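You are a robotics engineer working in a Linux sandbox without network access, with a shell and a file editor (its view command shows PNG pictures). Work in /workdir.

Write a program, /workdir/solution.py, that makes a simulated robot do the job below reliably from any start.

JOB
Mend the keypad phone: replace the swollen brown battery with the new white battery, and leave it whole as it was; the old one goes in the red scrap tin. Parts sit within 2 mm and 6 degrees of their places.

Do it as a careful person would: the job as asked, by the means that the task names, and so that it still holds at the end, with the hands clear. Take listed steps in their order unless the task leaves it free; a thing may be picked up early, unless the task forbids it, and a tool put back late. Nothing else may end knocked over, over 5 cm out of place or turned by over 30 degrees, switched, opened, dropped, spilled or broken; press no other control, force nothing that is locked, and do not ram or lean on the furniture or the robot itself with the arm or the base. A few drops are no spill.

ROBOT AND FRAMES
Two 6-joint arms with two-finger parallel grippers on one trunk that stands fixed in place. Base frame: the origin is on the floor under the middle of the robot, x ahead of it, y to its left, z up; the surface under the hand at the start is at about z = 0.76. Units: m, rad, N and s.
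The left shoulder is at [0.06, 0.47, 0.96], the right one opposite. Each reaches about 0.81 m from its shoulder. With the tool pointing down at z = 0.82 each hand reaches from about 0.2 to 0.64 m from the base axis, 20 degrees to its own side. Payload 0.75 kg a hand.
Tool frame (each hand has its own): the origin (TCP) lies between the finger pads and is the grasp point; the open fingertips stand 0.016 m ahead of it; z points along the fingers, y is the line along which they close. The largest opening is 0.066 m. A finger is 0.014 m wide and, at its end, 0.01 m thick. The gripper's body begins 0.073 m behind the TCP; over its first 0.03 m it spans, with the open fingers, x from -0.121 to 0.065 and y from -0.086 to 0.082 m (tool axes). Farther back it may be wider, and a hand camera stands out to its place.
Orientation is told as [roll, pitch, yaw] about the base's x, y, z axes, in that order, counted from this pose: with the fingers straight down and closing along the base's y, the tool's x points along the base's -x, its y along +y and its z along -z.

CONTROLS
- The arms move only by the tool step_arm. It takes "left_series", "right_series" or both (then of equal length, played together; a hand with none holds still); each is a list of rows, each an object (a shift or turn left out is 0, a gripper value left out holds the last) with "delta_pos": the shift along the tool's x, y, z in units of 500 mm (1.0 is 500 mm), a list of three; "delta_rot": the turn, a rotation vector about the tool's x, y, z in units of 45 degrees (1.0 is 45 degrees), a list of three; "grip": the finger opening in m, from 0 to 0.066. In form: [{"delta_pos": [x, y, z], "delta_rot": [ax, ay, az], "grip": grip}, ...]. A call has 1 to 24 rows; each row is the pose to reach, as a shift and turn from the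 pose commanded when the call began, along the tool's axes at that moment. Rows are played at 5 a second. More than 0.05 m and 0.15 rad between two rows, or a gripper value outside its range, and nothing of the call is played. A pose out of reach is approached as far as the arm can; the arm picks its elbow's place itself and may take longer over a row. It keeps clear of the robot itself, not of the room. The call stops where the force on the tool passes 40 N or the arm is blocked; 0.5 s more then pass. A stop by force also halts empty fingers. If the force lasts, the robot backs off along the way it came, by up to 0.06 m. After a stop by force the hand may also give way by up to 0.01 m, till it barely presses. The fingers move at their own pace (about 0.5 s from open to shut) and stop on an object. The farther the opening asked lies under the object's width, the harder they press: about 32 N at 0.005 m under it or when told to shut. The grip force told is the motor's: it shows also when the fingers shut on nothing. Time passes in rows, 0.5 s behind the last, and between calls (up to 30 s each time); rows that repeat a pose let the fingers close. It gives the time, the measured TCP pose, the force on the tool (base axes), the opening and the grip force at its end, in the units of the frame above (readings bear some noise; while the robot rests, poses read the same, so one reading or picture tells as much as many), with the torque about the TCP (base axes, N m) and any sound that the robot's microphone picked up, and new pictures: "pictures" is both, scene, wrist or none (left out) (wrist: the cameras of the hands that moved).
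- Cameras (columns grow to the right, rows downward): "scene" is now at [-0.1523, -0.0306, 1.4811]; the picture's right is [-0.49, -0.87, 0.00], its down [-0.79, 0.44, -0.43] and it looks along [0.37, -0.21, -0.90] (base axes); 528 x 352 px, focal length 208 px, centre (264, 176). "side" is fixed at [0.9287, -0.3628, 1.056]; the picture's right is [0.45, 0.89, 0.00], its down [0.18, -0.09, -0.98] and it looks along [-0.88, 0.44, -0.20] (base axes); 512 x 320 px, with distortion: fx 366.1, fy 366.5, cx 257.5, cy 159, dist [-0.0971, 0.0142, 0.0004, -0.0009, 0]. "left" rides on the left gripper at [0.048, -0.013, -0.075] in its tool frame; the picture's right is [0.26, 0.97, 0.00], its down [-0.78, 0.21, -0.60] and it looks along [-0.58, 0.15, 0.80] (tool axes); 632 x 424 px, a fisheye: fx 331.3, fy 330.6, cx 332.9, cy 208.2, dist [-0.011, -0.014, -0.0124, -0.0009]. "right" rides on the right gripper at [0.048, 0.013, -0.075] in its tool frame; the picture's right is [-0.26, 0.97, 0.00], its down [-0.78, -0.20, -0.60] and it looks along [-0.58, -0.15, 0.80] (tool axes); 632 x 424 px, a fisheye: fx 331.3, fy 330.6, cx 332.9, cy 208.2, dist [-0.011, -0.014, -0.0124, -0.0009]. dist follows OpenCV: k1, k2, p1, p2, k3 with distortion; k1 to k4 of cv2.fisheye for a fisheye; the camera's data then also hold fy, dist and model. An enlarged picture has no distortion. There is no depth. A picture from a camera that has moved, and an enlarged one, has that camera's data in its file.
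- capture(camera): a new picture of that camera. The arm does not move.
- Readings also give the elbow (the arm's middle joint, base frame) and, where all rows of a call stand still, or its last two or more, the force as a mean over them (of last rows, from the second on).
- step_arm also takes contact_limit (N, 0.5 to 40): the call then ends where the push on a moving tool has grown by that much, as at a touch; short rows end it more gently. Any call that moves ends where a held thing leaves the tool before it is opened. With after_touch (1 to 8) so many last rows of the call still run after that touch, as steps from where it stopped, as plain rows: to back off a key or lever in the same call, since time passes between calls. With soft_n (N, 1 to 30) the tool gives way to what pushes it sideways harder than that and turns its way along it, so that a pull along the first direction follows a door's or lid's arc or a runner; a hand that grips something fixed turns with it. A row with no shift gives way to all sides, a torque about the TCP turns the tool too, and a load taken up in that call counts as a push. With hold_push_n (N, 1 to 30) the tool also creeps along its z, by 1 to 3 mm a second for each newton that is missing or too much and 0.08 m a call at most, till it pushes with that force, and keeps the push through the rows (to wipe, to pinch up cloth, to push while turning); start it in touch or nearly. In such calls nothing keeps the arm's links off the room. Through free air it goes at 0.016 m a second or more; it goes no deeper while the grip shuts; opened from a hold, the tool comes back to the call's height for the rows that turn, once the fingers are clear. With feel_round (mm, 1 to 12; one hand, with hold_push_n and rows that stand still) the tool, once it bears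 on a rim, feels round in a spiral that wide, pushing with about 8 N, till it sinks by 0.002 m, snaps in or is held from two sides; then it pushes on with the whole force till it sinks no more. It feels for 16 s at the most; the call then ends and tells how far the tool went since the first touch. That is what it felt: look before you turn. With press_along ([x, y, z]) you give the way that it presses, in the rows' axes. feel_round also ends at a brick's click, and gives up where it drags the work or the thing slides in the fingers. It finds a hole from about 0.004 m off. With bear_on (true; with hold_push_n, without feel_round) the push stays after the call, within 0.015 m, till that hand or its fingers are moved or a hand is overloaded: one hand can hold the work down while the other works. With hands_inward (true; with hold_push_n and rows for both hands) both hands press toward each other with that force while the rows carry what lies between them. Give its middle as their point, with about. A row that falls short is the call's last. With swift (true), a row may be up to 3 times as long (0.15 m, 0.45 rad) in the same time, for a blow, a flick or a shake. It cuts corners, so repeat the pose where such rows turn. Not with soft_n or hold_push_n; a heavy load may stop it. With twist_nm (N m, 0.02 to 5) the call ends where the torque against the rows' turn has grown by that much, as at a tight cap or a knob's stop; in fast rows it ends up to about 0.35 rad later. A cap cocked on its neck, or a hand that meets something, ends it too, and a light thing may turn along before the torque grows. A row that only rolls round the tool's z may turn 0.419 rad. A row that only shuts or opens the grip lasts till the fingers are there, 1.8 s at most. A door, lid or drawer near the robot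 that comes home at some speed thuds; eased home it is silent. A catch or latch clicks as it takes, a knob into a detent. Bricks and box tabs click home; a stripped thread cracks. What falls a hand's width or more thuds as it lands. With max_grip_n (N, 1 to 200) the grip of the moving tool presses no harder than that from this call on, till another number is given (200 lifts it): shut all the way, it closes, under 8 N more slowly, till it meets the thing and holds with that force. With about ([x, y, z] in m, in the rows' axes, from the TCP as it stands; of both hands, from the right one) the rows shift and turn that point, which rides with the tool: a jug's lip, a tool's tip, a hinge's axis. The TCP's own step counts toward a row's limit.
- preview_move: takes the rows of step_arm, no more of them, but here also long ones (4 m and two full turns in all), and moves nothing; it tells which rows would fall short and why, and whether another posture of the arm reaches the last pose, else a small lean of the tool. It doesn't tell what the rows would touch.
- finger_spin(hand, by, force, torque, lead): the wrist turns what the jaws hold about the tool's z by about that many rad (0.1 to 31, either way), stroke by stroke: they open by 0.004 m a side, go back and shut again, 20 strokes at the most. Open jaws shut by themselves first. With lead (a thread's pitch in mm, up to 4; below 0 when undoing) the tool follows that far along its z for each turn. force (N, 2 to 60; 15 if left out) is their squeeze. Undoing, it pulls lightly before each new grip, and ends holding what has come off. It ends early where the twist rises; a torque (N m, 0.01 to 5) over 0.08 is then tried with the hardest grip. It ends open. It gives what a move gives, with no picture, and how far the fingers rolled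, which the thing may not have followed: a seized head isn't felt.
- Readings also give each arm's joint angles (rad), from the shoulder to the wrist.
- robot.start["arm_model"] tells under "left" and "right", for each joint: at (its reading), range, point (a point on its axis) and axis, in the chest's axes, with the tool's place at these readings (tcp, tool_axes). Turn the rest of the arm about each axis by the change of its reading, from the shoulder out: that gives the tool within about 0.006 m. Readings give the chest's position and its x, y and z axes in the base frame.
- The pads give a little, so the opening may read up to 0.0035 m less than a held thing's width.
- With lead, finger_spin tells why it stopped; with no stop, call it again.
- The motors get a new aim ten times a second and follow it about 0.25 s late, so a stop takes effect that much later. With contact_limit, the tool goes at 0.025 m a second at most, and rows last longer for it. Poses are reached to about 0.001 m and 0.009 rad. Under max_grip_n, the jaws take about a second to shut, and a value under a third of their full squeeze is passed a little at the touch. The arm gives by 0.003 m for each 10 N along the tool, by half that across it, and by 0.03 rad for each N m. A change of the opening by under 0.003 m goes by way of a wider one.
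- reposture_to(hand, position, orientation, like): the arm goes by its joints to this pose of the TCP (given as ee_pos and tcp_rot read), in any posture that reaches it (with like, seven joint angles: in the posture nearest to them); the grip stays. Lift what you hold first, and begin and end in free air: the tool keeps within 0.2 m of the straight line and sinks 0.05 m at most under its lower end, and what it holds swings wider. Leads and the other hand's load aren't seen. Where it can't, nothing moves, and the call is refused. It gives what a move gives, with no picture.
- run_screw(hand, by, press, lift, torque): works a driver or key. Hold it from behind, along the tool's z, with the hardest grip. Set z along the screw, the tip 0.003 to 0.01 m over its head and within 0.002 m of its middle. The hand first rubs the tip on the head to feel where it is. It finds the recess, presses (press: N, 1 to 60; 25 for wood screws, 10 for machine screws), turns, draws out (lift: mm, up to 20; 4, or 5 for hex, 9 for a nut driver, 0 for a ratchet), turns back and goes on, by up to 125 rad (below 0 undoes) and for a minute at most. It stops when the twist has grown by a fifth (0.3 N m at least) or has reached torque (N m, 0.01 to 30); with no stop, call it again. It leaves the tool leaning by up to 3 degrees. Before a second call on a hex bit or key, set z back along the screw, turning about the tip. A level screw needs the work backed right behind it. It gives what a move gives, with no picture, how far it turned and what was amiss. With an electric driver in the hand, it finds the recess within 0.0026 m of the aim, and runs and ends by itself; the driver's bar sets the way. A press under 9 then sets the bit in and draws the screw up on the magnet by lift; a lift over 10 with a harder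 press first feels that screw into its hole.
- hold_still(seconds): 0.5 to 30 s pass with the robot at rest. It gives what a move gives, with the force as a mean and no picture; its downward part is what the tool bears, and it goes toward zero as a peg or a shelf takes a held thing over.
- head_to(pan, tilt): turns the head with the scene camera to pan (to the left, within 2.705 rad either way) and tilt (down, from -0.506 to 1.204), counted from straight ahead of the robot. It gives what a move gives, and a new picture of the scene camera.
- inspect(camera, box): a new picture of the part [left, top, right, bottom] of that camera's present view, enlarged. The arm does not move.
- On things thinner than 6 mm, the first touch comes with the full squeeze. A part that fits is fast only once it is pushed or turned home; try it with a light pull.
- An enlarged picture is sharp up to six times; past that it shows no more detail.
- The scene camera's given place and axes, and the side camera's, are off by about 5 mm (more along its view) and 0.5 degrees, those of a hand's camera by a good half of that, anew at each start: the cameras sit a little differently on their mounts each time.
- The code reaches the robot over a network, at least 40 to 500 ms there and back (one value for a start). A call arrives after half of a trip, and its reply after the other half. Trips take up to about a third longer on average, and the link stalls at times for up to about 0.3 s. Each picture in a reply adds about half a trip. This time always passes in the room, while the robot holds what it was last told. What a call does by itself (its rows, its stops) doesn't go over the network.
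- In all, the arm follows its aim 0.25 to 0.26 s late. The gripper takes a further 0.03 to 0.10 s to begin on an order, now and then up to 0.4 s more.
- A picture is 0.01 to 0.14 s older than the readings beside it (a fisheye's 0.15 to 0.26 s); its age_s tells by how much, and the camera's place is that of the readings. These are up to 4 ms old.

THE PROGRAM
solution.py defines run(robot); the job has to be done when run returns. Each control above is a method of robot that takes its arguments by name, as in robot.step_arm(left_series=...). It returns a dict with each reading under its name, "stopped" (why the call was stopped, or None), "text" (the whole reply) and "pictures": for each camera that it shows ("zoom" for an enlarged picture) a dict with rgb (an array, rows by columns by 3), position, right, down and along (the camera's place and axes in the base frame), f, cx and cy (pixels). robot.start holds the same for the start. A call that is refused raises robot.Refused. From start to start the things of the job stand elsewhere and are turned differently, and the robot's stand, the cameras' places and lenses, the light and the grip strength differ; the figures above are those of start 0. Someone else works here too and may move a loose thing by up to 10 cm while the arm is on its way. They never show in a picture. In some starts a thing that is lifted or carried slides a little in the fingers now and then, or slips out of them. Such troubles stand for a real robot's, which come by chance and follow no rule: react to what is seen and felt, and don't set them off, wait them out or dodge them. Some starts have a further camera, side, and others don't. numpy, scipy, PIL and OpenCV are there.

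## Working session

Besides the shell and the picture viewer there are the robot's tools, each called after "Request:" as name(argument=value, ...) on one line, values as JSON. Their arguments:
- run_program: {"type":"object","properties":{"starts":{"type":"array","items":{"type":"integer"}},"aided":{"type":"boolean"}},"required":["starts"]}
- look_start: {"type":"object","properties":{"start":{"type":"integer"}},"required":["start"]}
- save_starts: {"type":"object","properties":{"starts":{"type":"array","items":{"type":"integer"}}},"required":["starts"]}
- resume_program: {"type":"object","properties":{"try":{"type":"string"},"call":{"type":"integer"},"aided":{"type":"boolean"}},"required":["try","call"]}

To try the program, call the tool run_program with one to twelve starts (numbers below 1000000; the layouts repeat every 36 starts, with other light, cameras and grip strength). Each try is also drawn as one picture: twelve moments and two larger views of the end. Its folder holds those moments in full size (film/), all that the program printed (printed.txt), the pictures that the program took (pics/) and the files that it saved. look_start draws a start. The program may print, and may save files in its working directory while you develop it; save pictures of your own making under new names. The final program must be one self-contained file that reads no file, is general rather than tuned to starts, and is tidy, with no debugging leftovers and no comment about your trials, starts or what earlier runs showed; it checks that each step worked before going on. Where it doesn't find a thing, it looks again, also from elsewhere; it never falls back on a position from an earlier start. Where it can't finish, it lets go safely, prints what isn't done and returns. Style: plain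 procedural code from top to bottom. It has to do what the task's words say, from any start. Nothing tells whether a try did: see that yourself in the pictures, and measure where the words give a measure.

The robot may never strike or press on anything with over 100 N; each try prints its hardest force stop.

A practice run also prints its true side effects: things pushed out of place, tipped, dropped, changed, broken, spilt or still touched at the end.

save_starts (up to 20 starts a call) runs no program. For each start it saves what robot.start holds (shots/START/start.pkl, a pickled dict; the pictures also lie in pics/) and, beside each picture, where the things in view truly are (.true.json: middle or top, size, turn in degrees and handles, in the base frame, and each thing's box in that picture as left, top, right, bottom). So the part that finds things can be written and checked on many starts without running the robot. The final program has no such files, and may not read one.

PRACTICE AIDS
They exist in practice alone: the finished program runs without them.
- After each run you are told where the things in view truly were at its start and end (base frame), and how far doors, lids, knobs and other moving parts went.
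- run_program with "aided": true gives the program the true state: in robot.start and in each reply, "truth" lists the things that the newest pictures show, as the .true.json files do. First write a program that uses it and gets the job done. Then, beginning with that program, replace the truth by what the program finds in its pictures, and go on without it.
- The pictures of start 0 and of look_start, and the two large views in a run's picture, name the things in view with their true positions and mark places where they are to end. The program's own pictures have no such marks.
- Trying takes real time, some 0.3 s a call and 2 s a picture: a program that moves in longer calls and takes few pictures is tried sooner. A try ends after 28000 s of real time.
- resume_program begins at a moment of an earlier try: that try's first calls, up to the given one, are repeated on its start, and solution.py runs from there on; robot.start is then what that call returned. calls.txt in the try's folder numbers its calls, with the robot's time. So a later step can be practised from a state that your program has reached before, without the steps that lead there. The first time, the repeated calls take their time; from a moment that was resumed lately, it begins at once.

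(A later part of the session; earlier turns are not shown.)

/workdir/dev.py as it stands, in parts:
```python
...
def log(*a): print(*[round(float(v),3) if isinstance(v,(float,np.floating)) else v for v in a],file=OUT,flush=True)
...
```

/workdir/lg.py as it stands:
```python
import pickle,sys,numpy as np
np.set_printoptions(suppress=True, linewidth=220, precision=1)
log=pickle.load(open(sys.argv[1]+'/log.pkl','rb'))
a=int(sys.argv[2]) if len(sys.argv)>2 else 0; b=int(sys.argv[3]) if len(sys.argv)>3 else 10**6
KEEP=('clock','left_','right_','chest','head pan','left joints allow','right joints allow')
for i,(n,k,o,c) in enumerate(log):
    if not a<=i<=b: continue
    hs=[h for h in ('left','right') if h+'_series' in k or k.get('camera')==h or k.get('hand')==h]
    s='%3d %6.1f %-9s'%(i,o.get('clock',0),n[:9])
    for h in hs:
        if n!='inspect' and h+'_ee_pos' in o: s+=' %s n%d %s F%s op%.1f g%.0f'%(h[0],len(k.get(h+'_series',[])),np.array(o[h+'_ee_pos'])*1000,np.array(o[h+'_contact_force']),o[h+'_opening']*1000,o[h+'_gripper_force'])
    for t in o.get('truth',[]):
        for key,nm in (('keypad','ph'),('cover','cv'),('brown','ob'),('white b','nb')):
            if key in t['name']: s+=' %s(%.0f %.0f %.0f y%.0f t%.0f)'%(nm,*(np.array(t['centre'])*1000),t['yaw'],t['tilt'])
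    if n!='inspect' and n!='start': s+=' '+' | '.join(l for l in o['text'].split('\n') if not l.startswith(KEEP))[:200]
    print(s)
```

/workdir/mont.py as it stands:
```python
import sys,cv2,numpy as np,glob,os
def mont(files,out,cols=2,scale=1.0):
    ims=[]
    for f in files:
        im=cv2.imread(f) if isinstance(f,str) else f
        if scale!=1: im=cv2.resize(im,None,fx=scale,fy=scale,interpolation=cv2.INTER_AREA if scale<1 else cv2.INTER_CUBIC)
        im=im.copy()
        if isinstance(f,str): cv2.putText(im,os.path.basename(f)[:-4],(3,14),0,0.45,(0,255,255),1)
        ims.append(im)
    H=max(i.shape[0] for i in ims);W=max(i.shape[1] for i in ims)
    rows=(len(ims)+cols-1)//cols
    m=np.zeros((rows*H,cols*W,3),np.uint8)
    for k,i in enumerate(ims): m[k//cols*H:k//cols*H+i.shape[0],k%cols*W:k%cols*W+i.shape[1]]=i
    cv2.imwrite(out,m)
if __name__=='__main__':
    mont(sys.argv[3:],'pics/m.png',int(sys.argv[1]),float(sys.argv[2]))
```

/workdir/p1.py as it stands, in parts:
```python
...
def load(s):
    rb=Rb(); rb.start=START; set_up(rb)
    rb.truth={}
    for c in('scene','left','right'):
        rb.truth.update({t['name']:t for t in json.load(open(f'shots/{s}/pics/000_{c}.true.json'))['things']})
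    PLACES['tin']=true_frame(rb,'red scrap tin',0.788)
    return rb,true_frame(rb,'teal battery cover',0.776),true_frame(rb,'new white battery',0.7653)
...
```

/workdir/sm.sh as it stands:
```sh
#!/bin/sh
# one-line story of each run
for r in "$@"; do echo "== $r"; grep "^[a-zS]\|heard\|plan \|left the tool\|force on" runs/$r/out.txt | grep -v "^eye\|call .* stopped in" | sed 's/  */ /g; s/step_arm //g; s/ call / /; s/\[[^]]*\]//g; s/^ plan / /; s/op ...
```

Request:
run_program(starts=[17,19,20,21,22,23,24,25,26,27,28,29], aided=true)

```text
start 17: the program ran to its end; ended at 463 s after 132 calls; force stops 0; side effects: none; picture: runs/036_start17/film.png
truly, at the start (base frame, m): black keypad phone middle [0.462, -0.145, 0.768], turned -82.0 degrees; new white battery middle [0.287, 0.084, 0.763], turned 87.0 degrees; teal battery cover middle [0.443, -0.148, 0.772], turned -82.0 degrees; tin top [0.271, -0.065, 0.764], turned 3.0 degrees; battery rest middle [0.443, 0.0, 0.766], turned -60.0 degrees; red scrap tin middle [0.271, -0.065, 0.774], turned 3.0 degrees; charging board middle [0.55, -0.01, 0.763], turned -86.0 degrees; soldering iron power button middle [0.625, -0.215, 0.796], slid to -0.0 (shut 0.0, open 0.002); power bank button middle [0.614, -0.145, 0.779], slid to -0.0 (shut 0.0, open 0.002); cordless soldering iron middle [0.692, -0.215, 0.786], turned 0.0 degrees; red opened phone middle [0.535, 0.32, 0.764], turned -90.0 degrees; soldering iron rest middle [0.674, -0.215, 0.774], turned 0.0 degrees; charger power button middle [0.677, -0.032, 0.785], slid to -0.0 (shut 0.0, open 0.002); hot plate dial middle [0.685, 0.172, 0.788], turned to -50.0 degrees (shut -50.0, open 50.0); wireless power bank middle [0.695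, -0.12, 0.769], turned -90.0 degrees
truly, at the end (base frame, m): black keypad phone middle [0.417, -0.145, 0.768], turned 4.0 degrees; new white battery middle [0.287, 0.084, 0.763], turned 87.0 degrees; teal battery cover middle [0.418, -0.161, 0.778], turned 9.0 degrees; tin top [0.271, -0.065, 0.764], turned 3.0 degrees; red opened phone middle [0.535, 0.32, 0.764], turned -90.0 degrees; red scrap tin middle [0.271, -0.065, 0.774], turned 3.0 degrees; soldering iron power button middle [0.625, -0.215, 0.796], slid to -0.0 (shut 0.0, open 0.002); power bank button middle [0.614, -0.145, 0.779], slid to -0.0 (shut 0.0, open 0.002); cordless soldering iron middle [0.692, -0.215, 0.786], turned 0.0 degrees; hot plate power button middle [0.693, 0.298, 0.791], slid to -0.0 (shut 0.0, open 0.002); gold back cover middle [0.68, 0.405, 0.763], turned -4.0 degrees; battery rest middle [0.443, 0.0, 0.766], turned -60.0 degrees
truly, parts that move: soldering iron power button slides from 0 (shut) to 2 (open) mm: -0 at the start, -0 to -0 on the way, -0 at the end; power bank button slides from 0 (shut) to 2 (open) mm: -0 at the start, -0 to -0 on the way, -0 at the end; charger power button slides from 0 (shut) to 2 (open) mm: -0 at the start, -0 to -0 on the way, -0 at the end; hot plate dial turns from -50 (shut) to 50 (open) degrees: -50 at the start, -50 to -50 on the way, -50 at the end; hot plate power button slides from 0 (shut) to 2 (open) mm: -0 at the start, -0 to -0 on the way, -0 at the end; charger lid turns from 0 (shut) to 105 (open) degrees: -0 at the start, -0 to -0 on the way, -0 at the end
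Setback: the phone is not where it was
Setback: the phone is not where it was
Setback: the phone is not where it was
Setback: the phone is not where it was
Setback: the phone is not where it was
Setback: the phone is not where it was
Setback: the phone is not where it was
Setback: the phone is not where it was
Setback: the phone is not where it was
Setback: the phone is not where it was
Setback: the phone is not where it was
Setback: the phone is not where it was
Setback: the phone is not where it was
Setback: the phone is not where it was
Setback: the phone is not where it was
Not done: taking the cover off, putting the old battery in the tin, fitting the new battery, leaving the phone closed and in its place

start 19: the program ran to its end; ended at 572 s after 249 calls; force stops 0; side effects: none; picture: runs/036_start19/film.png
truly, at the start (base frame, m): black keypad phone middle [0.406, 0.013, 0.768], turned -81.0 degrees; new white battery middle [0.317, -0.119, 0.763], turned -37.0 degrees; teal battery cover middle [0.387, 0.01, 0.772], turned -81.0 degrees; tin top [0.485, -0.092, 0.764], turned -92.0 degrees; battery rest middle [0.404, 0.121, 0.766], turned -101.0 degrees; red scrap tin middle [0.485, -0.092, 0.774], turned -92.0 degrees; charging board middle [0.6, 0.04, 0.763], turned -86.0 degrees
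truly, at the end (base frame, m): black keypad phone middle [0.405, 0.01, 0.768], turned -80.0 degrees; new white battery middle [0.386, 0.006, 0.77], turned -80.0 degrees; teal battery cover middle [0.387, 0.007, 0.772], turned -80.0 degrees; swollen brown battery middle [0.49, -0.088, 0.767], turned -24.0 degrees; tin top [0.485, -0.092, 0.764], turned -92.0 degrees; battery rest middle [0.404, 0.121, 0.766], turned -101.0 degrees; red opened phone middle [0.585, 0.37, 0.764], turned -90.0 degrees; red scrap tin middle [0.485, -0.092, 0.774], turned -92.0 degrees
truly, parts that move: power bank button slides from 0 (shut) to 2 (open) mm: -0 at the start, -0 to -0 on the way, -0 at the end; charger power button slides from 0 (shut) to 2 (open) mm: -0 at the start, -0 to -0 on the way, -0 at the end; soldering iron power button slides from 0 (shut) to 2 (open) mm: -0 at the start, -0 to -0 on the way, -0 at the end; charger lid turns from 0 (shut) to 105 (open) degrees: -0 at the start, -0 to -0 on the way, -0 at the end; hot plate dial turns from -50 (shut) to 50 (open) degrees: -50 at the start, -50 to -50 on the way, -50 at the end
Setback: the left arm stopped short: stopped in row 8 (left hand): the held thing left the tool; the commanded pose is now the measured one
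The phone is mended.

start 20: the program ran to its end; ended at 631 s after 244 calls; force stops 0; side effects: none; picture: runs/036_start20/film.png
truly, at the start (base frame, m): black keypad phone middle [0.326, -0.022, 0.768], turned -96.0 degrees; new white battery middle [0.422, 0.09, 0.763], turned 170.0 degrees; teal battery cover middle [0.307, -0.02, 0.772], turned -96.0 degrees; tin top [0.365, -0.139, 0.764], turned -107.0 degrees; battery rest middle [0.311, 0.128, 0.766], turned -105.0 degrees; charging board middle [0.55, 0.04, 0.763], turned -86.0 degrees; red scrap tin middle [0.365, -0.139, 0.774], turned -107.0 degrees; power bank button middle [0.614, -0.095, 0.779], slid to -0.0 (shut 0.0, open 0.002); red opened phone middle [0.535, 0.37, 0.764], turned -90.0 degrees; charger power button middle [0.677, 0.018, 0.785], slid to -0.0 (shut 0.0, open 0.002); hot plate dial middle [0.685, 0.222, 0.788], turned to -50.0 degrees (shut -50.0, open 50.0); soldering iron power button middle [0.625, -0.165, 0.796], slid to -0.0 (shut 0.0, open 0.002)
truly, at the end (base frame, m): black keypad phone middle [0.325, -0.023, 0.768], turned -94.0 degrees; new white battery middle [0.305, -0.021, 0.77], turned -94.0 degrees; teal battery cover middle [0.307, -0.021, 0.772], turned -94.0 degrees; swollen brown battery middle [0.367, -0.141, 0.767], turned -175.0 degrees; tin top [0.365, -0.139, 0.764], turned -107.0 degrees; red scrap tin middle [0.365, -0.139, 0.774], turned -107.0 degrees; battery rest middle [0.311, 0.128, 0.766], turned -105.0 degrees; red opened phone middle [0.535, 0.37, 0.764], turned -90.0 degrees; soldering iron power button middle [0.625, -0.165, 0.796], slid to -0.0 (shut 0.0, open 0.002); hot plate power button middle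 [0.693, 0.348, 0.791], slid to -0.0 (shut 0.0, open 0.002)
truly, parts that move: power bank button slides from 0 (shut) to 2 (open) mm: -0 at the start, -0 to -0 on the way, -0 at the end; charger power button slides from 0 (shut) to 2 (open) mm: -0 at the start, -0 to -0 on the way, -0 at the end; hot plate dial turns from -50 (shut) to 50 (open) degrees: -50 at the start, -50 to -50 on the way, -50 at the end; soldering iron power button slides from 0 (shut) to 2 (open) mm: -0 at the start, -0 to -0 on the way, -0 at the end; hot plate power button slides from 0 (shut) to 2 (open) mm: -0 at the start, -0 to -0 on the way, -0 at the end; charger lid turns from 0 (shut) to 105 (open) degrees: -0 at the start, -0 to -0 on the way, -0 at the end
The phone is mended.

start 21: the program ran to its end; ended at 522 s after 248 calls; force stops 0; side effects: none; picture: runs/036_start21/film.png
truly, at the start (base frame, m): black keypad phone middle [0.388, 0.029, 0.768], turned -96.0 degrees; new white battery middle [0.417, 0.122, 0.763], turned -43.0 degrees; teal battery cover middle [0.37, 0.031, 0.772], turned -96.0 degrees; tin top [0.467, -0.089, 0.764], turned -84.0 degrees; battery rest middle [0.538, 0.139, 0.766], turned -63.0 degrees; red scrap tin middle [0.467, -0.089, 0.774], turned -84.0 degrees; charging board middle [0.65, 0.09, 0.763], turned -86.0 degrees; red opened phone middle [0.635, 0.42, 0.764], turned -90.0 degrees
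truly, at the end (base frame, m): black keypad phone middle [0.386, 0.032, 0.768], turned -98.0 degrees; new white battery middle [0.367, 0.035, 0.77], turned -98.0 degrees; teal battery cover middle [0.368, 0.034, 0.772], turned -98.0 degrees; swollen brown battery middle [0.467, -0.088, 0.767], turned -174.0 degrees; tin top [0.467, -0.089, 0.764], turned -84.0 degrees; red scrap tin middle [0.467, -0.089, 0.774], turned -84.0 degrees; battery rest middle [0.538, 0.139, 0.766], turned -63.0 degrees; red opened phone middle [0.635, 0.42, 0.764], turned -90.0 degrees
truly, parts that move: power bank button slides from 0 (shut) to 2 (open) mm: -0 at the start, -0 to -0 on the way, -0 at the end; hot plate dial turns from -50 (shut) to 50 (open) degrees: -50 at the start, -50 to -50 on the way, -50 at the end; charger lid turns from 0 (shut) to 105 (open) degrees: -0 at the start, -0 to -0 on the way, -0 at the end
The phone is mended.

start 22: the program ran to its end; ended at 435 s after 190 calls; force stops 0; side effects: none; picture: runs/036_start22/film.png
truly, at the start (base frame, m): black keypad phone middle [0.38, -0.045, 0.768], turned -101.0 degrees; new white battery middle [0.457, 0.056, 0.763], turned 44.0 degrees; teal battery cover middle [0.362, -0.041, 0.772], turned -101.0 degrees; tin top [0.409, -0.154, 0.764], turned -84.0 degrees; battery rest middle [0.298, 0.068, 0.766], turned -70.0 degrees; red scrap tin middle [0.409, -0.154, 0.774], turned -84.0 degrees; charging board middle [0.55, -0.01, 0.763], turned -86.0 degrees; soldering iron power button middle [0.625, -0.215, 0.796], slid to -0.0 (shut 0.0, open 0.002); power bank button middle [0.614, -0.145, 0.779], slid to -0.0 (shut 0.0, open 0.002); red opened phone middle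 [0.535, 0.32, 0.764], turned -90.0 degrees; cordless soldering iron middle [0.692, -0.215, 0.786], turned 0.0 degrees; hot plate dial middle [0.685, 0.172, 0.788], turned to -50.0 degrees (shut -50.0, open 50.0); charger power button middle [0.677, -0.032, 0.785], slid to -0.0 (shut 0.0, open 0.002); soldering iron rest middle [0.674, -0.215, 0.774], turned 0.0 degrees; wireless power bank middle [0.695, -0.12, 0.769], turned -90.0 degrees
truly, at the end (base frame, m): black keypad phone middle [0.381, -0.044, 0.768], turned -101.0 degrees; new white battery middle [0.361, -0.039, 0.77], turned -101.0 degrees; teal battery cover middle [0.363, -0.04, 0.772], turned -102.0 degrees; swollen brown battery middle [0.409, -0.152, 0.767], turned 163.0 degrees; tin top [0.409, -0.154, 0.764], turned -84.0 degrees; red scrap tin middle [0.409, -0.154, 0.774], turned -84.0 degrees; red opened phone middle [0.535, 0.32, 0.764], turned -90.0 degrees; battery rest middle [0.298, 0.068, 0.766], turned -70.0 degrees; soldering iron power button middle [0.625, -0.215, 0.796], slid to -0.0 (shut 0.0, open 0.002); power bank button middle [0.614, -0.145, 0.779], slid to -0.0 (shut 0.0, open 0.002); cordless soldering iron middle [0.692, -0.215, 0.786], turned 0.0 degrees; hot plate power button middle [0.693, 0.298, 0.791], slid to -0.0 (shut 0.0, open 0.002); gold back cover middle [0.68, 0.405, 0.763], turned -4.0 degrees
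truly, parts that move: soldering iron power button slides from 0 (shut) to 2 (open) mm: -0 at the start, -0 to -0 on the way, -0 at the end; power bank button slides from 0 (shut) to 2 (open) mm: -0 at the start, -0 to -0 on the way, -0 at the end; hot plate dial turns from -50 (shut) to 50 (open) degrees: -50 at the start, -50 to -50 on the way, -50 at the end; charger power button slides from 0 (shut) to 2 (open) mm: -0 at the start, -0 to -0 on the way, -0 at the end; hot plate power button slides from 0 (shut) to 2 (open) mm: -0 at the start, -0 to -0 on the way, -0 at the end; charger lid turns from 0 (shut) to 105 (open) degrees: -0 at the start, -0 to -0 on the way, -0 at the end
The phone is mended.

start 23: the program ran to its end; ended at 1018 s after 479 calls; force stops 0; side effects: none; picture: runs/036_start23/film.png
truly, at the start (base frame, m): black keypad phone middle [0.435, -0.102, 0.768], turned -83.0 degrees; new white battery middle [0.323, -0.129, 0.763], turned -77.0 degrees; teal battery cover middle [0.416, -0.105, 0.772], turned -83.0 degrees; tin top [0.356, -0.223, 0.764], turned -83.0 degrees; battery rest middle [0.32, 0.002, 0.766], turned -114.0 degrees; red scrap tin middle [0.356, -0.223, 0.774], turned -83.0 degrees; charging board middle [0.55, -0.06, 0.763], turned -86.0 degrees; red opened phone middle [0.535, 0.27, 0.764], turned -90.0 degrees; hot plate dial middle [0.685, 0.122, 0.788], turned to -50.0 degrees (shut -50.0, open 50.0); power bank button middle [0.614, -0.195, 0.779], slid to -0.0 (shut 0.0, open 0.002); charger power button middle [0.677, -0.082, 0.785], slid to -0.0 (shut 0.0, open 0.002); cordless soldering iron middle [0.693, -0.265, 0.786], turned 0.0 degrees
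truly, at the end (base frame, m): black keypad phone middle [0.437, -0.109, 0.768], turned -84.0 degrees; new white battery middle [0.417, -0.11, 0.77], turned -84.0 degrees; teal battery cover middle [0.419, -0.111, 0.772], turned -84.0 degrees; swollen brown battery middle [0.357, -0.265, 0.767], turned 4.0 degrees; tin top [0.358, -0.262, 0.764], turned -109.0 degrees; red scrap tin middle [0.358, -0.262, 0.774], turned -109.0 degrees; red opened phone middle [0.535, 0.27, 0.764], turned -90.0 degrees; power bank button middle [0.614, -0.195, 0.779], slid to -0.0 (shut 0.0, open 0.002); battery rest middle [0.32, 0.002, 0.766], turned -114.0 degrees; cordless soldering iron middle [0.693, -0.265, 0.786], turned 0.0 degrees; gold back cover middle [0.68, 0.355, 0.763], turned -4.0 degrees; soldering iron rest middle [0.674, -0.265, 0.774], turned 0.0 degrees; charging board middle [0.55, -0.06, 0.763], turned -86.0 degrees
truly, parts that move: hot plate dial turns from -50 (shut) to 50 (open) degrees: -50 at the start, -50 to -50 on the way, -50 at the end; power bank button slides from 0 (shut) to 2 (open) mm: -0 at the start, -0 to -0 on the way, -0 at the end; charger power button slides from 0 (shut) to 2 (open) mm: -0 at the start, -0 to -0 on the way, -0 at the end; soldering iron power button slides from 0 (shut) to 2 (open) mm: -0 at the start, -0 to -0 on the way, -0 at the end; charger lid turns from 0 (shut) to 105 (open) degrees: -0 at the start, -0 to -0 on the way, -0 at the end; hot plate power button slides from 0 (shut) to 2 (open) mm: -0 at the start, -0 to -0 on the way, -0 at the end
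Setback: the fingers do not get down to the phone
The phone is mended.

start 24: the program ran to its end; ended at 644 s after 278 calls; force stops 0; side effects: none; picture: runs/036_start24/film.png
truly, at the start (base frame, m): black keypad phone middle [0.396, 0.056, 0.768], turned -94.0 degrees; new white battery middle [0.515, 0.035, 0.763], turned 139.0 degrees; teal battery cover middle [0.377, 0.057, 0.772], turned -94.0 degrees; tin top [0.428, -0.086, 0.764], turned -69.0 degrees; battery rest middle [0.409, 0.168, 0.766], turned -106.0 degrees; red scrap tin middle [0.428, -0.086, 0.774], turned -69.0 degrees; charging board middle [0.65, 0.09, 0.763], turned -86.0 degrees
truly, at the end (base frame, m): black keypad phone middle [0.396, 0.057, 0.768], turned -95.0 degrees; new white battery middle [0.375, 0.059, 0.77], turned -95.0 degrees; teal battery cover middle [0.377, 0.059, 0.772], turned -95.0 degrees; swollen brown battery middle [0.429, -0.082, 0.767], turned -159.0 degrees; tin top [0.428, -0.086, 0.764], turned -69.0 degrees; battery rest middle [0.409, 0.168, 0.766], turned -106.0 degrees; red scrap tin middle [0.428, -0.086, 0.774], turned -69.0 degrees; red opened phone middle [0.635, 0.42, 0.764], turned -90.0 degrees
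truly, parts that move: power bank button slides from 0 (shut) to 2 (open) mm: -0 at the start, -0 to -0 on the way, -0 at the end; soldering iron power button slides from 0 (shut) to 2 (open) mm: -0 at the start, -0 to -0 on the way, -0 at the end; charger lid turns from 0 (shut) to 105 (open) degrees: -0 at the start, -0 to -0 on the way, -0 at the end; hot plate dial turns from -50 (shut) to 50 (open) degrees: -50 at the start, -50 to -50 on the way, -50 at the end; hot plate power button slides from 0 (shut) to 2 (open) mm: -0 at the start, -0 to -0 on the way, -0 at the end; charger power button slides from 0 (shut) to 2 (open) mm: -0 at the start, -0 to -0 on the way, -0 at the end
Setback: the new battery is not where it was
The phone is mended.

start 25: the program ran to its end; ended at 566 s after 245 calls; force stops 0; side effects: none; picture: runs/036_start25/film.png
truly, at the start (base frame, m): black keypad phone middle [0.448, 0.003, 0.768], turned -133.0 degrees; new white battery middle [0.529, 0.103, 0.763], turned -133.0 degrees; teal battery cover middle [0.435, 0.015, 0.772], turned -133.0 degrees; tin top [0.438, -0.165, 0.764], turned 129.0 degrees; red scrap tin middle [0.438, -0.165, 0.774], turned 129.0 degrees; battery rest middle [0.54, -0.084, 0.766], turned -131.0 degrees; soldering iron power button middle [0.573, -0.382, 0.796], slid to -0.0 (shut 0.0, open 0.002); charging board middle [0.665, -0.184, 0.763], turned -131.0 degrees
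truly, at the end (base frame, m): black keypad phone middle [0.452, 0.008, 0.768], turned -131.0 degrees; new white battery middle [0.437, 0.021, 0.77], turned -132.0 degrees; teal battery cover middle [0.438, 0.02, 0.772], turned -131.0 degrees; swollen brown battery middle [0.443, -0.16, 0.767], turned -142.0 degrees; tin top [0.441, -0.162, 0.764], turned 129.0 degrees; red scrap tin middle [0.441, -0.162, 0.774], turned 129.0 degrees; soldering iron power button middle [0.573, -0.382, 0.796], slid to -0.0 (shut 0.0, open 0.002); cordless soldering iron middle [0.62, -0.43, 0.786], turned -45.0 degrees; power bank button middle [0.614, -0.325, 0.779], slid to -0.0 (shut 0.0, open 0.002); soldering iron rest middle [0.607, -0.416, 0.774], turned -45.0 degrees; battery rest middle [0.54, -0.084, 0.766], turned -131.0 degrees; wireless power bank middle [0.689, -0.364, 0.769], turned -135.0 degrees
truly, parts that move: soldering iron power button slides from 0 (shut) to 2 (open) mm: -0 at the start, -0 to -0 on the way, -0 at the end; power bank button slides from 0 (shut) to 2 (open) mm: -0 at the start, -0 to -0 on the way, -0 at the end; charger lid turns from 0 (shut) to 105 (open) degrees: -0 at the start, -0 to -0 on the way, -0 at the end; hot plate dial turns from -50 (shut) to 50 (open) degrees: -50 at the start, -50 to -50 on the way, -50 at the end
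The phone is mended.

start 26: the program ran to its end; ended at 511 s after 231 calls; force stops 0; side effects: none; picture: runs/036_start26/film.png
truly, at the start (base frame, m): black keypad phone middle [0.49, -0.049, 0.768], turned -83.0 degrees; new white battery middle [0.302, 0.049, 0.771], turned -95.0 degrees; teal battery cover middle [0.471, -0.051, 0.772], turned -83.0 degrees; tin top [0.312, -0.099, 0.764], turned 27.0 degrees; battery rest middle [0.334, 0.062, 0.766], turned -73.0 degrees; red scrap tin middle [0.312, -0.099, 0.774], turned 27.0 degrees
truly, at the end (base frame, m): black keypad phone middle [0.484, -0.046, 0.768], turned -79.0 degrees; new white battery middle [0.464, -0.05, 0.77], turned -79.0 degrees; teal battery cover middle [0.466, -0.05, 0.772], turned -79.0 degrees; swollen brown battery middle [0.314, -0.107, 0.767], turned 116.0 degrees; tin top [0.314, -0.103, 0.764], turned 27.0 degrees; red scrap tin middle [0.314, -0.103, 0.774], turned 27.0 degrees; red opened phone middle [0.585, 0.37, 0.764], turned -90.0 degrees; battery rest middle [0.334, 0.062, 0.766], turned -73.0 degrees
truly, parts that move: power bank button slides from 0 (shut) to 2 (open) mm: -0 at the start, -0 to -0 on the way, -0 at the end; charger power button slides from 0 (shut) to 2 (open) mm: -0 at the start, -0 to -0 on the way, -0 at the end; charger lid turns from 0 (shut) to 105 (open) degrees: -0 at the start, -0 to -0 on the way, -0 at the end; hot plate dial turns from -50 (shut) to 50 (open) degrees: -50 at the start, -50 to -50 on the way, -50 at the end
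The phone is mended.

start 27: the program ran to its end; ended at 672 s after 261 calls; force stops 0; side effects: none; picture: runs/036_start27/film.png
truly, at the start (base frame, m): black keypad phone middle [0.452, -0.047, 0.768], turned -91.0 degrees; new white battery middle [0.331, -0.16, 0.763], turned -81.0 degrees; teal battery cover middle [0.434, -0.046, 0.772], turned -91.0 degrees; tin top [0.477, -0.161, 0.764], turned -61.0 degrees; battery rest middle [0.313, 0.052, 0.766], turned -100.0 degrees; red scrap tin middle [0.477, -0.161, 0.774], turned -61.0 degrees; charging board middle [0.6, -0.01, 0.763], turned -86.0 degrees; soldering iron power button middle [0.675, -0.215, 0.796], slid to -0.0 (shut 0.0, open 0.002); power bank button middle [0.664, -0.145, 0.779], slid to -0.0 (shut 0.0, open 0.002); cordless soldering iron middle [0.743, -0.215, 0.786], turned 0.0 degrees; soldering iron rest middle [0.724, -0.215, 0.774], turned 0.0 degrees; red opened phone middle [0.585, 0.32, 0.764], turned -90.0 degrees
truly, at the end (base frame, m): black keypad phone middle [0.455, -0.041, 0.768], turned -88.0 degrees; new white battery middle [0.435, -0.042, 0.77], turned -88.0 degrees; teal battery cover middle [0.436, -0.042, 0.772], turned -88.0 degrees; swollen brown battery middle [0.471, -0.164, 0.767], turned 27.0 degrees; tin top [0.477, -0.161, 0.764], turned -61.0 degrees; red scrap tin middle [0.477, -0.161, 0.774], turned -61.0 degrees; red opened phone middle [0.585, 0.32, 0.764], turned -90.0 degrees; battery rest middle [0.313, 0.052, 0.766], turned -100.0 degrees; soldering iron power button middle [0.675, -0.215, 0.796], slid to -0.0 (shut 0.0, open 0.002)
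truly, parts that move: soldering iron power button slides from 0 (shut) to 2 (open) mm: -0 at the start, -0 to -0 on the way, -0 at the end; power bank button slides from 0 (shut) to 2 (open) mm: -0 at the start, -0 to -0 on the way, -0 at the end; charger power button slides from 0 (shut) to 2 (open) mm: -0 at the start, -0 to -0 on the way, -0 at the end; charger lid turns from 0 (shut) to 105 (open) degrees: -0 at the start, -0 to -0 on the way, -0 at the end; hot plate dial turns from -50 (shut) to 50 (open) degrees: -50 at the start, -50 to -50 on the way, -50 at the end
Setback: the fingers do not get down to the cover
The phone is mended.

start 28: the program ran to its end; ended at 665 s after 271 calls; force stops 0; side effects: none; picture: runs/036_start28/film.png
truly, at the start (base frame, m): black keypad phone middle [0.402, -0.028, 0.768], turned -77.0 degrees; new white battery middle [0.405, 0.074, 0.765], turned 115.0 degrees; teal battery cover middle [0.384, -0.032, 0.772], turned -77.0 degrees; tin top [0.336, -0.135, 0.764], turned -97.0 degrees; red scrap tin middle [0.336, -0.135, 0.774], turned -97.0 degrees; battery rest middle [0.348, 0.111, 0.766], turned -91.0 degrees
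truly, at the end (base frame, m): black keypad phone middle [0.399, -0.03, 0.768], turned -77.0 degrees; new white battery middle [0.379, -0.035, 0.77], turned -77.0 degrees; teal battery cover middle [0.38, -0.034, 0.772], turned -78.0 degrees; swollen brown battery middle [0.337, -0.131, 0.767], turned -165.0 degrees; tin top [0.337, -0.135, 0.764], turned -97.0 degrees; red scrap tin middle [0.337, -0.135, 0.774], turned -97.0 degrees; battery rest middle [0.348, 0.111, 0.766], turned -91.0 degrees; red opened phone middle [0.585, 0.37, 0.764], turned -90.0 degrees
truly, parts that move: power bank button slides from 0 (shut) to 2 (open) mm: -0 at the start, -0 to -0 on the way, -0 at the end; soldering iron power button slides from 0 (shut) to 2 (open) mm: -0 at the start, -0 to -0 on the way, -0 at the end; charger lid turns from 0 (shut) to 105 (open) degrees: -0 at the start, -0 to -0 on the way, -0 at the end; hot plate dial turns from -50 (shut) to 50 (open) degrees: -50 at the start, -50 to -50 on the way, -50 at the end; hot plate power button slides from 0 (shut) to 2 (open) mm: -0 at the start, -0 to -0 on the way, -0 at the end
Setback: the left arm stopped short: stopped in row 8 (left hand): the held thing left the tool; the commanded pose is now the measured one
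The phone is mended.

start 29: the program ran to its end; ended at 504 s after 244 calls; force stops 0; side effects: none; picture: runs/036_start29/film.png
truly, at the start (base frame, m): black keypad phone middle [0.455, -0.065, 0.768], turned -54.0 degrees; new white battery middle [0.293, 0.034, 0.763], turned -165.0 degrees; teal battery cover middle [0.44, -0.076, 0.772], turned -54.0 degrees; tin top [0.441, -0.195, 0.764], turned -95.0 degrees; red scrap tin middle [0.441, -0.195, 0.774], turned -95.0 degrees; battery rest middle [0.394, 0.057, 0.766], turned -89.0 degrees; soldering iron power button middle [0.675, -0.215, 0.796], slid to -0.0 (shut 0.0, open 0.002); power bank button middle [0.664, -0.145, 0.779], slid to -0.0 (shut 0.0, open 0.002); charging board middle [0.6, -0.01, 0.763], turned -86.0 degrees; cordless soldering iron middle [0.742, -0.215, 0.786], turned 0.0 degrees; soldering iron rest middle [0.724, -0.215, 0.774], turned 0.0 degrees
truly, at the end (base frame, m): black keypad phone middle [0.451, -0.067, 0.768], turned -52.0 degrees; new white battery middle [0.436, -0.079, 0.77], turned -53.0 degrees; teal battery cover middle [0.437, -0.078, 0.772], turned -52.0 degrees; swollen brown battery middle [0.444, -0.192, 0.767], turned 153.0 degrees; tin top [0.441, -0.195, 0.764], turned -95.0 degrees; red scrap tin middle [0.441, -0.195, 0.774], turned -95.0 degrees; red opened phone middle [0.585, 0.32, 0.764], turned -90.0 degrees; battery rest middle [0.394, 0.057, 0.766], turned -89.0 degrees; soldering iron power button middle [0.675, -0.215, 0.796], slid to -0.0 (shut 0.0, open 0.002)
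truly, parts that move: soldering iron power button slides from 0 (shut) to 2 (open) mm: -0 at the start, -0 to -0 on the way, -0 at the end; power bank button slides from 0 (shut) to 2 (open) mm: -0 at the start, -0 to -0 on the way, -0 at the end; charger power button slides from 0 (shut) to 2 (open) mm: -0 at the start, -0 to -0 on the way, -0 at the end; charger lid turns from 0 (shut) to 105 (open) degrees: -0 at the start, -0 to -0 on the way, -0 at the end; hot plate dial turns from -50 (shut) to 50 (open) degrees: -50 at the start, -50 to -50 on the way, -50 at the end
The phone is mended.
```

```bash
cd /workdir; python3 ev.py $(cd runs; ls -d 036* | grep -v start17); ./sm.sh 036_start23 036_start27; sed -n 1,75p runs/036_start17/out.txt | grep -v " 0.02 \|spy TIN\|truth [rns]" | cut -c1-130
```

```text
036_start19 bat [ 0.5 -0.6  0. ] y0 t0 cov [0.5 0.2 0. ] y0 t0 old 6 ph 3mm/1 tin 0mm/0 rest 0mm/0 F27 ps 250
036_start20 bat [-0.2  0.6  0. ] y0 t0 cov [0.6 0.7 0. ] y0 t0 old 3 ph 1mm/2 tin 0mm/0 rest 0mm/0 F35 ps 245
036_start21 bat [0.7 0.3 0. ] y0 t0 cov [ 0.6 -0.5  0. ] y0 t0 old 1 ph 4mm/-2 tin 0mm/0 rest 0mm/0 F27 ps 249
036_start22 bat [-0.7  1.1  0. ] y0 t0 cov [0.3 0.5 0. ] y-1 t0 old 2 ph 1mm/0 tin 0mm/0 rest 0mm/0 F31 ps 191
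036_start23 bat [-0.1  1.1  0. ] y0 t0 cov [ 0.6 -0.1  0. ] y0 t0 old 3 ph 7mm/-1 tin 39mm/-26 rest 0mm/0 F33 ps 480
036_start24 bat [-1.2  0.2  0. ] y0 t0 cov [-0.4  0.3  0. ] y0 t0 old 4 ph 1mm/-1 tin 0mm/0 rest 0mm/0 F27 psps 279
036_start25 bat [ 0.1 -0.   0. ] y-1 t0 cov [ 0.3 -0.1  0. ] y0 t0 old 3 ph 6mm/2 tin 4mm/0 rest 0mm/0 F27 pspsps 246
036_start26 bat [-0.5 -0.1  0. ] y0 t0 cov [ 0.3 -0.5  0. ] y0 t0 old 4 ph 7mm/4 tin 4mm/0 rest 0mm/0 F27 psps 232
036_start27 bat [-0.1 -0.3  0. ] y0 t0 cov [-0.3 -0.3  0. ] y0 t0 old 7 ph 7mm/3 tin 0mm/0 rest 0mm/0 F28 ps 262
036_start28 bat [-0.7 -0.4  0. ] y0 t0 cov [-0.7  0.4  0. ] y-1 t0 old 4 ph 4mm/0 tin 1mm/0 rest 0mm/0 F31 psps 272
036_start29 bat [ 0.7 -0.2  0. ] y-1 t0 cov [ 0.9 -0.   0. ] y0 t0 old 4 ph 4mm/2 tin 0mm/0 rest 0mm/0 F33 psps 245
== 036_start23
OPEN 0; opening 100; shift 0.494 ;SETBACK the fingers do not get down to the phone;OPEN 24; opening 100; shift 0.635 ;OPEN 54; opening 0.411; 82 pop;OPEN 98; opening 100; shift 0.752 ;OPEN 133; opening 0.455;OPEN 182; cover stop 1.862 Rn+0.30 ;OPEN 221; cover stop 0.888 Rn+0.30 ;OPEN 258; cover stop 0.947 Rn+0.30 ;OPEN 297;SCRAP 303; old stop 1.868 Rn-0.00  direct 0.83 Rn-0.00;SCRAP 328;FIT 333; new stop 0.452 Rn-0.00  direct 0.18 Rn-0.00;FIT 362;CLOSE 373; cover stop 0.654 Rn+0.30  direct 0.12 Rn+0.30; 406 snap;CLOSE 408; phone stop 0.141 Rn-0.00@15  direct 0.17 Rn-0.00@15;CLOSE 457;
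== 036_start27
OPEN 0; opening 100; shift 0.523 ;OPEN 29; opening 0.36;SETBACK the fingers do not get down to the cover;OPEN 53; opening 0.738; 82 pop;OPEN 97;SCRAP 102; old stop 2.835 Rn-0.15  direct 2.04 Rn-0.30;SCRAP 132;FIT 137; new stop 0.51 Rn-0.00  direct 0.08 Rn-0.15;FIT 161;CLOSE 170; cover stop 0.504 Rn+0.15  direct 0.24 RF+0.30; 200 snap;CLOSE 202; phone stop 1.401 Rn-0.30@15  direct 1.22 Rn-0.30@15;CLOSE 239;
open_phone call 0
eye left [-0.86 -1.95  2.03 -0.07 -0.01  0.14] 1.0
eye right [-1.55 -0.28  1.58  0.07 -0.01 -0.17] 1.0
      truth black keypad phone [0.462, -0.145, 0.768] 8.0 0
      truth teal battery cover [0.443, -0.148, 0.772] 8.0 0
   spy WHOLE 0.28 0.933 [ 436.25 -150.08    9.  ]
   spy WITH_OLD 0.28 0.525 [286.06  81.36  -3.  ]
   plan opening 100
   plan shift 0.619 [ 410. -165.   99.]
   seen 0 call 10 WHOLE 0.991 d [ 6.94  0.38  1.47 -0.93  0.08 -0.97]
   seen 1 call 12 WHOLE 0.991 d [ 0.3  -0.18 -1.13  0.04 -0.63  0.04]
   close right 0.028 [-1.19 -2.61  0.1  -0.54  1.    0.12]
   seen 2 call 14 WHOLE 0.977 d [-0.15  1.15  0.41  0.17 -0.29  0.02]
   close right 0.014 [-1.54 -2.25 -1.73 -0.57  0.51 -0.07]
   seen 3 call 16 WHOLE 0.963 d [-0.46  0.   -0.07  0.14  0.08  0.03]
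   close right 0 [-0.76 -1.04 -1.02 -0.31  0.15 -0.12]
   seen 4 call 19 WHOLE 0.995 d [ 0.87 -0.13  0.92  0.54 -0.16  0.19]
   call 20 step_arm heard: pop
   lags [ 0.85 -0.09  1.28  6.33] height 12.96
open_phone call 25
      truth black keypad phone [0.417, -0.145, 0.768] 94.0 0
      truth teal battery cover [0.418, -0.161, 0.778] 99.0 3
   spy WHOLE 0.28 0.914 [ 415.07 -164.4    96.  ]
   spy WITH_OLD 0.28 0.524 [286.06  81.36  -3.  ]
   plan opening 0.48
   worker right F+0.45 holder [-18.2   31.53 -29.  ] spot [ 335. -195.  119.]
   seen 5 call 33 WHOLE 0.545 d [ 3.54 -4.37  6.52 -4.23  1.05 -1.04]
SETBACK the phone is not where it was
open_phone call 33
      truth black keypad phone [0.417, -0.145, 0.768] 94.0 0
      truth teal battery cover [0.418, -0.161, 0.778] 99.0 3
   spy WHOLE 0.28 0.915 [ 415.07 -164.4    96.  ]
   spy WITH_OLD 0.28 0.524 [286.06  81.36  -3.  ]
   plan opening 0.599
   worker right F+0.45 holder [ 9.74 36.37 57.94] spot [ 335. -195.  119.]
   seen 6 call 40 WHOLE 0.542 d [ 3.   -2.97  0.49 -1.14  4.32 -1.15]
SETBACK the phone is not where it was
open_phone call 40
      truth black keypad phone [0.417, -0.145, 0.768] 94.0 0
      truth teal battery cover [0.418, -0.161, 0.778] 99.0 3
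   spy WHOLE 0.28 0.914 [ 415.07 -164.4    96.  ]
   spy WITH_OLD 0.28 0.525 [286.06  81.36  -3.  ]
   plan opening 0.705
   worker right F+0.45 holder [-21.98  28.64 -14.5 ] spot [ 335. -195.  119.]
   seen 7 call 47 WHOLE 0.568 d [ 4.15 -1.75  6.98 -1.82 -2.85 -0.96]
SETBACK the phone is not where it was
open_phone call 47
      truth black keypad phone [0.417, -0.145, 0.768] 94.0 0
      truth teal battery cover [0.418, -0.161, 0.778] 99.0 3
```

```bash
cd /workdir; python3 lg.py runs/036_start17 15 26 | cut -c1-175 | sed 's/nb([^)]*)//'; python3 mont.py 3 0.7 runs/036_start17/seen003.jpg runs/036_start17/seen004.jpg runs/036_start17/seen005.jpg
```

```text
 15   31.0 step_arm  r n6 [ 457.5 -145.4  777.6] F[-3.  -1.1 -1.5] op60.2 g0 ph(462 -145 768 y-82 t0)  cv(443 -148 772 y-82 t0) 
 16    0.0 inspect   ph(462 -145 768 y-82 t0)  cv(443 -148 772 y-82 t0)
 17   32.6 step_arm  r n3 [ 457.6 -145.1  777.7] F[2.4 2.6 0. ] op49.5 g26 ph(462 -146 768 y-82 t0)  cv(444 -149 772 y-82 t0) 
 18   35.2 step_arm  r n10 [ 457.3 -147.3  794.7] F[ 1.9  1.9 -2.2] op49.5 g26 ph(462 -147 785 y-82 t0)  cv(443 -150 789 y-82 t0) 
 19    0.0 inspect   ph(462 -147 785 y-82 t0)  cv(443 -150 789 y-82 t0)
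 20   39.6 step_arm  r n18 [ 415.8 -148.7  805.3] F[ 3.1  3.3 -1. ] op49.3 g26 ph(417 -145 768 y4 t0)  cv(416 -163 794 y9 t2) heard: pop
 21   41.0 step_arm  r n4 [ 414.9 -147.9  801.8] F[-4.2 -3.5 -0.8] op49.3 g26 ph(417 -145 768 y4 t0)  cv(416 -163 791 y9 t2) 
 22   42.4 step_arm  r n4 [ 414.8 -148.8  796.3] F[-1.8 -1.3 -1.3] op49.3 g26 ph(417 -145 768 y4 t0)  cv(417 -162 785 y9 t2) 
 23   43.8 step_arm  r n4 [ 414.8 -148.3  791.2] F[-0.9 -2.   1.2] op49.3 g26 ph(417 -145 768 y4 t0)  cv(417 -162 781 y9 t2) 
 24   45.3 step_arm  r n5 [ 415.6 -146.7  792.1] F[-5.  -4.5  0.6] op49.3 g26 ph(417 -145 768 y4 t0)  cv(418 -161 781 y9 t2) 
 25   47.1 step_arm  r n3 [ 415.6 -146.7  792.2] F[-0.3 -1.2  0.6] op60.0 g0 ph(417 -145 768 y4 t0)  cv(418 -161 778 y9 t3) 
 26   49.3 step_arm  r n7 [ 416.1 -146.   838.8] F[ 2.4  2.  -0.5] op60.0 g0 ph(417 -145 768 y4 t0)  cv(418 -161 778 y9 t3) 
```

View /workdir/pics/m.png

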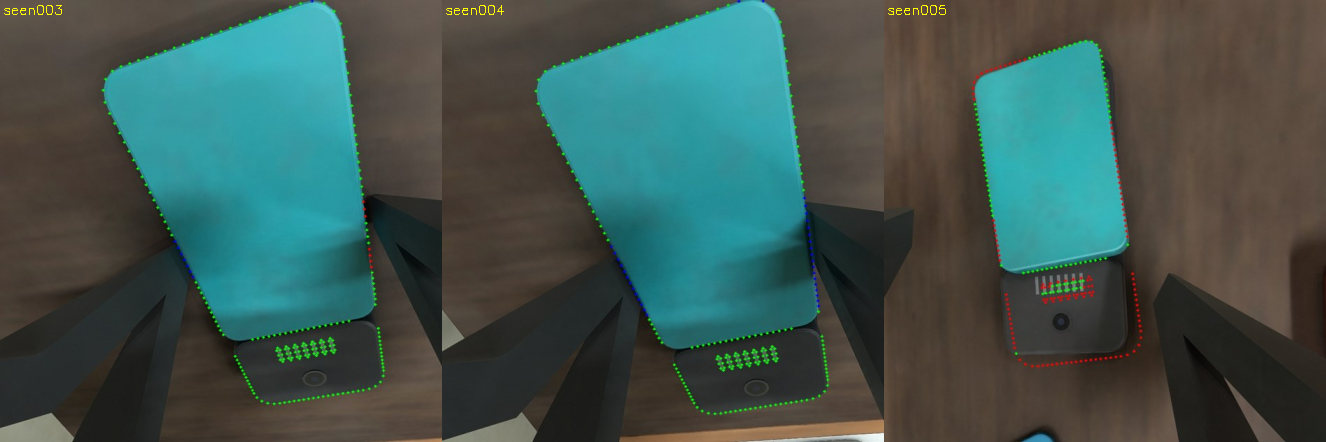

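```bash
cd /workdir; cat > pp.py <<'E'
import pickle,sys,numpy as np
for f in sys.argv[1:]:
    L=pickle.load(open(f'runs/{f}/log.pkl','rb')); T={}; Z=[]
    for n,k,o,c in L:
        for t in o.get('truth',[]): T[t['name']]=t
        Z.append((T['black keypad phone']['centre'][2]*1000-768,T['teal battery cover']['centre'][2]*1000-772,T['black keypad phone']['tilt']))
    carries=sum(1 for i in range(1,len(L)) if any(v['load']=='phone' for v in L[i][3].values()) and not any(v['load']=='phone' for v in L[i-1][3].values()))
    s=''
    for i,(n,k,o,c) in enumerate(L):
        if o.get('heard')=='pop' and not any(v['load']=='cover' for v in c.values()):
            s+=' | %d n%d ld %s z %s -> %s'%(i,len(k.get('left_series',k.get('right_series',[]))),[v['load'] for v in c.values() if v['load']],'%.0f,%.0f'%Z[i-1][:2],'%.0f,%.0f t%d'%Z[i])
    if carries: print(f,carries,s)
E
python3 pp.py $(cd runs; ls -d 032* 033* 034* 035* 036*); a=$(grep -n "open_phone call 54" runs/036_start23/out.txt | cut -d: -f1);  sed -n "1,230p" runs/036_start23/out.txt | grep "^[a-zS]\|truth [btr]\|lags\|sits\|worker\|plan\|heard\|spy W.* 0.28" | sed 's/truth //; s/keypad phone//; s/battery cover//; s/scrap tin//; s/  */ /g' | cut -c1-100 | awk '/^open/{printf "\n"} {printf "%s;", $0}'
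```

```text
032_start1 2  | 27 n4 ld ['phone'] z 5,4 -> 1,1 t1 | 248 n3 ld [] z 0,0 -> 0,0 t0
032_start5 1 
033_start12 2 
033_start13 3 
033_start2 1 
033_start4 2  | 17 n3 ld [] z 0,0 -> 0,0 t0
033_start6 2 
034_start12 2 
034_start2 2 
034_start4 2 
035_start10 2 
035_start11 1 
035_start14 2 
035_start16 2 
035_start8 2  | 237 n3 ld [] z 0,0 -> 0,0 t0
035_start9 2 
036_start17 1  | 20 n18 ld ['phone'] z 17,17 -> 0,22 t0
036_start19 3 
036_start20 2 
036_start21 2 
036_start23 3 
036_start24 2  | 246 n3 ld [] z 0,0 -> 0,0 t0
036_start25 2  | 27 n5 ld ['phone'] z 1,1 -> 0,0 t2 | 216 n3 ld [] z 0,0 -> 0,0 t0
036_start26 2  | 209 n3 ld [] z 0,0 -> 0,-1 t0
036_start27 2 
036_start28 2  | 239 n3 ld [] z 0,0 -> 1,1 t0
036_start29 2  | 210 n10 ld ['phone'] z 0,0 -> 17,17 t0

open_phone call 0;eye left [-0.76 1.23 0.62 -0.01 -0.02 0.02] 1.0;eye right [-5.17 1.16 6.35 -0.09 -0.02 0.16] 0.655; black [0.435, -0.102, 0.768] 7.0 0; teal [0.416, -0.105, 0.772] 7.0 0; red [0.356, -0.223, 0.774] 7.0 0; spy WHOLE 0.28 0.937 [414.05 -99.18 6. ]; spy WITH_OLD 0.28 0.514 [ 307.59 -123.25 -171. ]; plan opening 100; plan shift 0.494 [425. -90. 96.];SETBACK the fingers do not get down to the phone;
open_phone call 24;eye right [-5.1 1.18 6.2 -0.08 -0.01 0.15] 0.655; black [0.435, -0.102, 0.768] 7.0 0; teal [0.416, -0.105, 0.772] 7.0 0; red [0.356, -0.223, 0.774] 7.0 0; spy WHOLE 0.28 0.937 [414.05 -99.18 6. ]; spy WITH_OLD 0.02 0.285 [ 414.37 -105.2 12.56]; spy WITH_OLD 0.28 0.516 [ 307.41 -123.16 -168. ]; plan opening 100; plan shift 0.635 [425. -90. 96.56]; lags [-8.75 -3.48 0.02] height 18.013;
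open_phone call 54;eye right [-5.07 1.19 6.14 -0.08 -0.01 0.15] 0.655; black [0.435, -0.084, 0.768] 98.0 0; teal [0.438, -0.102, 0.772] 98.0 0; red [0.356, -0.223, 0.774] 7.0 0; spy WHOLE 0.28 0.942 [436.68 -97.29 99. ]; spy WITH_OLD 0.28 0.517 [ 307.41 -123.16 -168. ]; plan opening 0.411; worker right F+0.45 holder [-14.13 34.11 -43.48] spot [ 500. -210. 76.5]; call 82 step_arm heard: pop; lags [-3.54 0.71 -0.72 -0.37 0.92 -0.35 1.66 5.95] height 4.842;
open_phone call 98;eye right [-5.03 1.2 6.04 -0.09 -0.02 0.16] 0.655; black [0.513, -0.2, 0.768] 74.0 0; teal [0.508, -0.218, 0.773] 75.0 0; red [0.356, -0.223, 0.774] 7.0 0; spy WHOLE 0.28 0.94 [ 505.88 -212.69 75. ]; spy WITH_OLD 0.28 0.519 [ 307.59 -123.25 -171. ]; sits [ 0.19 0.22 0.83 -0.28 0.05 0.35] 0.991 0.968;eye right [-5.03 1.2 6.04 -0.09 -0.02 0.16] 0.7; plan opening 100; plan shift 0.752 [ 455. -105. 97.5]; lags [-4.87 -1.46 -4.07 -4.46 1.14] height 13.994;
open_phone call 133;eye right [-5.01 1.19 5.95 -0.09 -0.02 0.16] 0.655; black [0.458, -0.096, 0.768] 98.0 0; teal [0.461, -0.114, 0.773] 97.0 0; red [0.356, -0.223, 0.774] 7.0 0; spy WHOLE 0.28 0.938 [ 459.71 -109.86 99. ]; spy WITH_OLD 0.28 0.518 [ 307.59 -123.25 -171. ]; sits [ 0.25 0.03 0.96 -0.48 0.04 -0.05] 0.981 0.976;eye right [-5. 1.19 5.95 -0.09 -0.02 0.15] 0.655; plan opening 0.455; worker right F+0.45 holder [-14.13 34.11 -43.48] spot [ 515. -210. 120.23]; lags [-1.05 -2.49 -1.17 2.25 6.26] height 5.738;
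open_phone call 182;eye right [-5.34 1.11 6.69 -0.09 -0.02 0.15] 0.655; black [0.509, -0.194, 0.768] 117.0 0; teal [0.518, -0.214, 0.774] 119.0 3; red [0.356, -0.223, 0.774] 7.0 0; spy WHOLE 0.28 0.929 [ 516.35 -206.95 117. ]; spy WITH_OLD 0.28 0.522 [ 307.41 -123.16 -168. ]; sits [-0.71 1.73 3.71 -0.43 0.44 0.68] 0.736 0.96;eye right [-5.34 1.1 6.7 -0.08 -0.02 0.15] 0.655; plan cover stop 1.862 right n+0.30 [ 440. -0. -152.89]; lags [ 1.99 3.42 0.35 4.22 3.02 2.61 3.29 6.2 10.98] height -3.934;
open_phone call 221;eye right [-5. 1.2 5.96 -0.09 -0.02 0.16] 0.655; black [0.424, -0.009, 0.768] -154.0 0; teal [0.444, 0.0, 0.773] -154.0 3; red [0.356, -0.223, 0.774] 7.0 0; spy WHOLE 0.28 0.911 [ 442.9 5.27 -153. ]; spy WITH_OLD 0.28 0.518 [ 307.59 -123.25 -171. ]; sits [-2.05 0.67 3.65 -0.17 -0.56 0.27] 0.672 0.96;eye right [-4.99 1.21 5.92 -0.09 -0.02 0.17] 0.655; plan cover stop 0.888 right n+0.30 [ 500. -195. -175.5]; lags [-0.91 -2.42 0.4 1.25 2.45 6.76] height 1.053;
open_phone call 258;eye right [-5.22 1.19 6.35 -0.12 -0.02 0.19] 1.0; black [0.475, -0.207, 0.768] -177.0 0;
```

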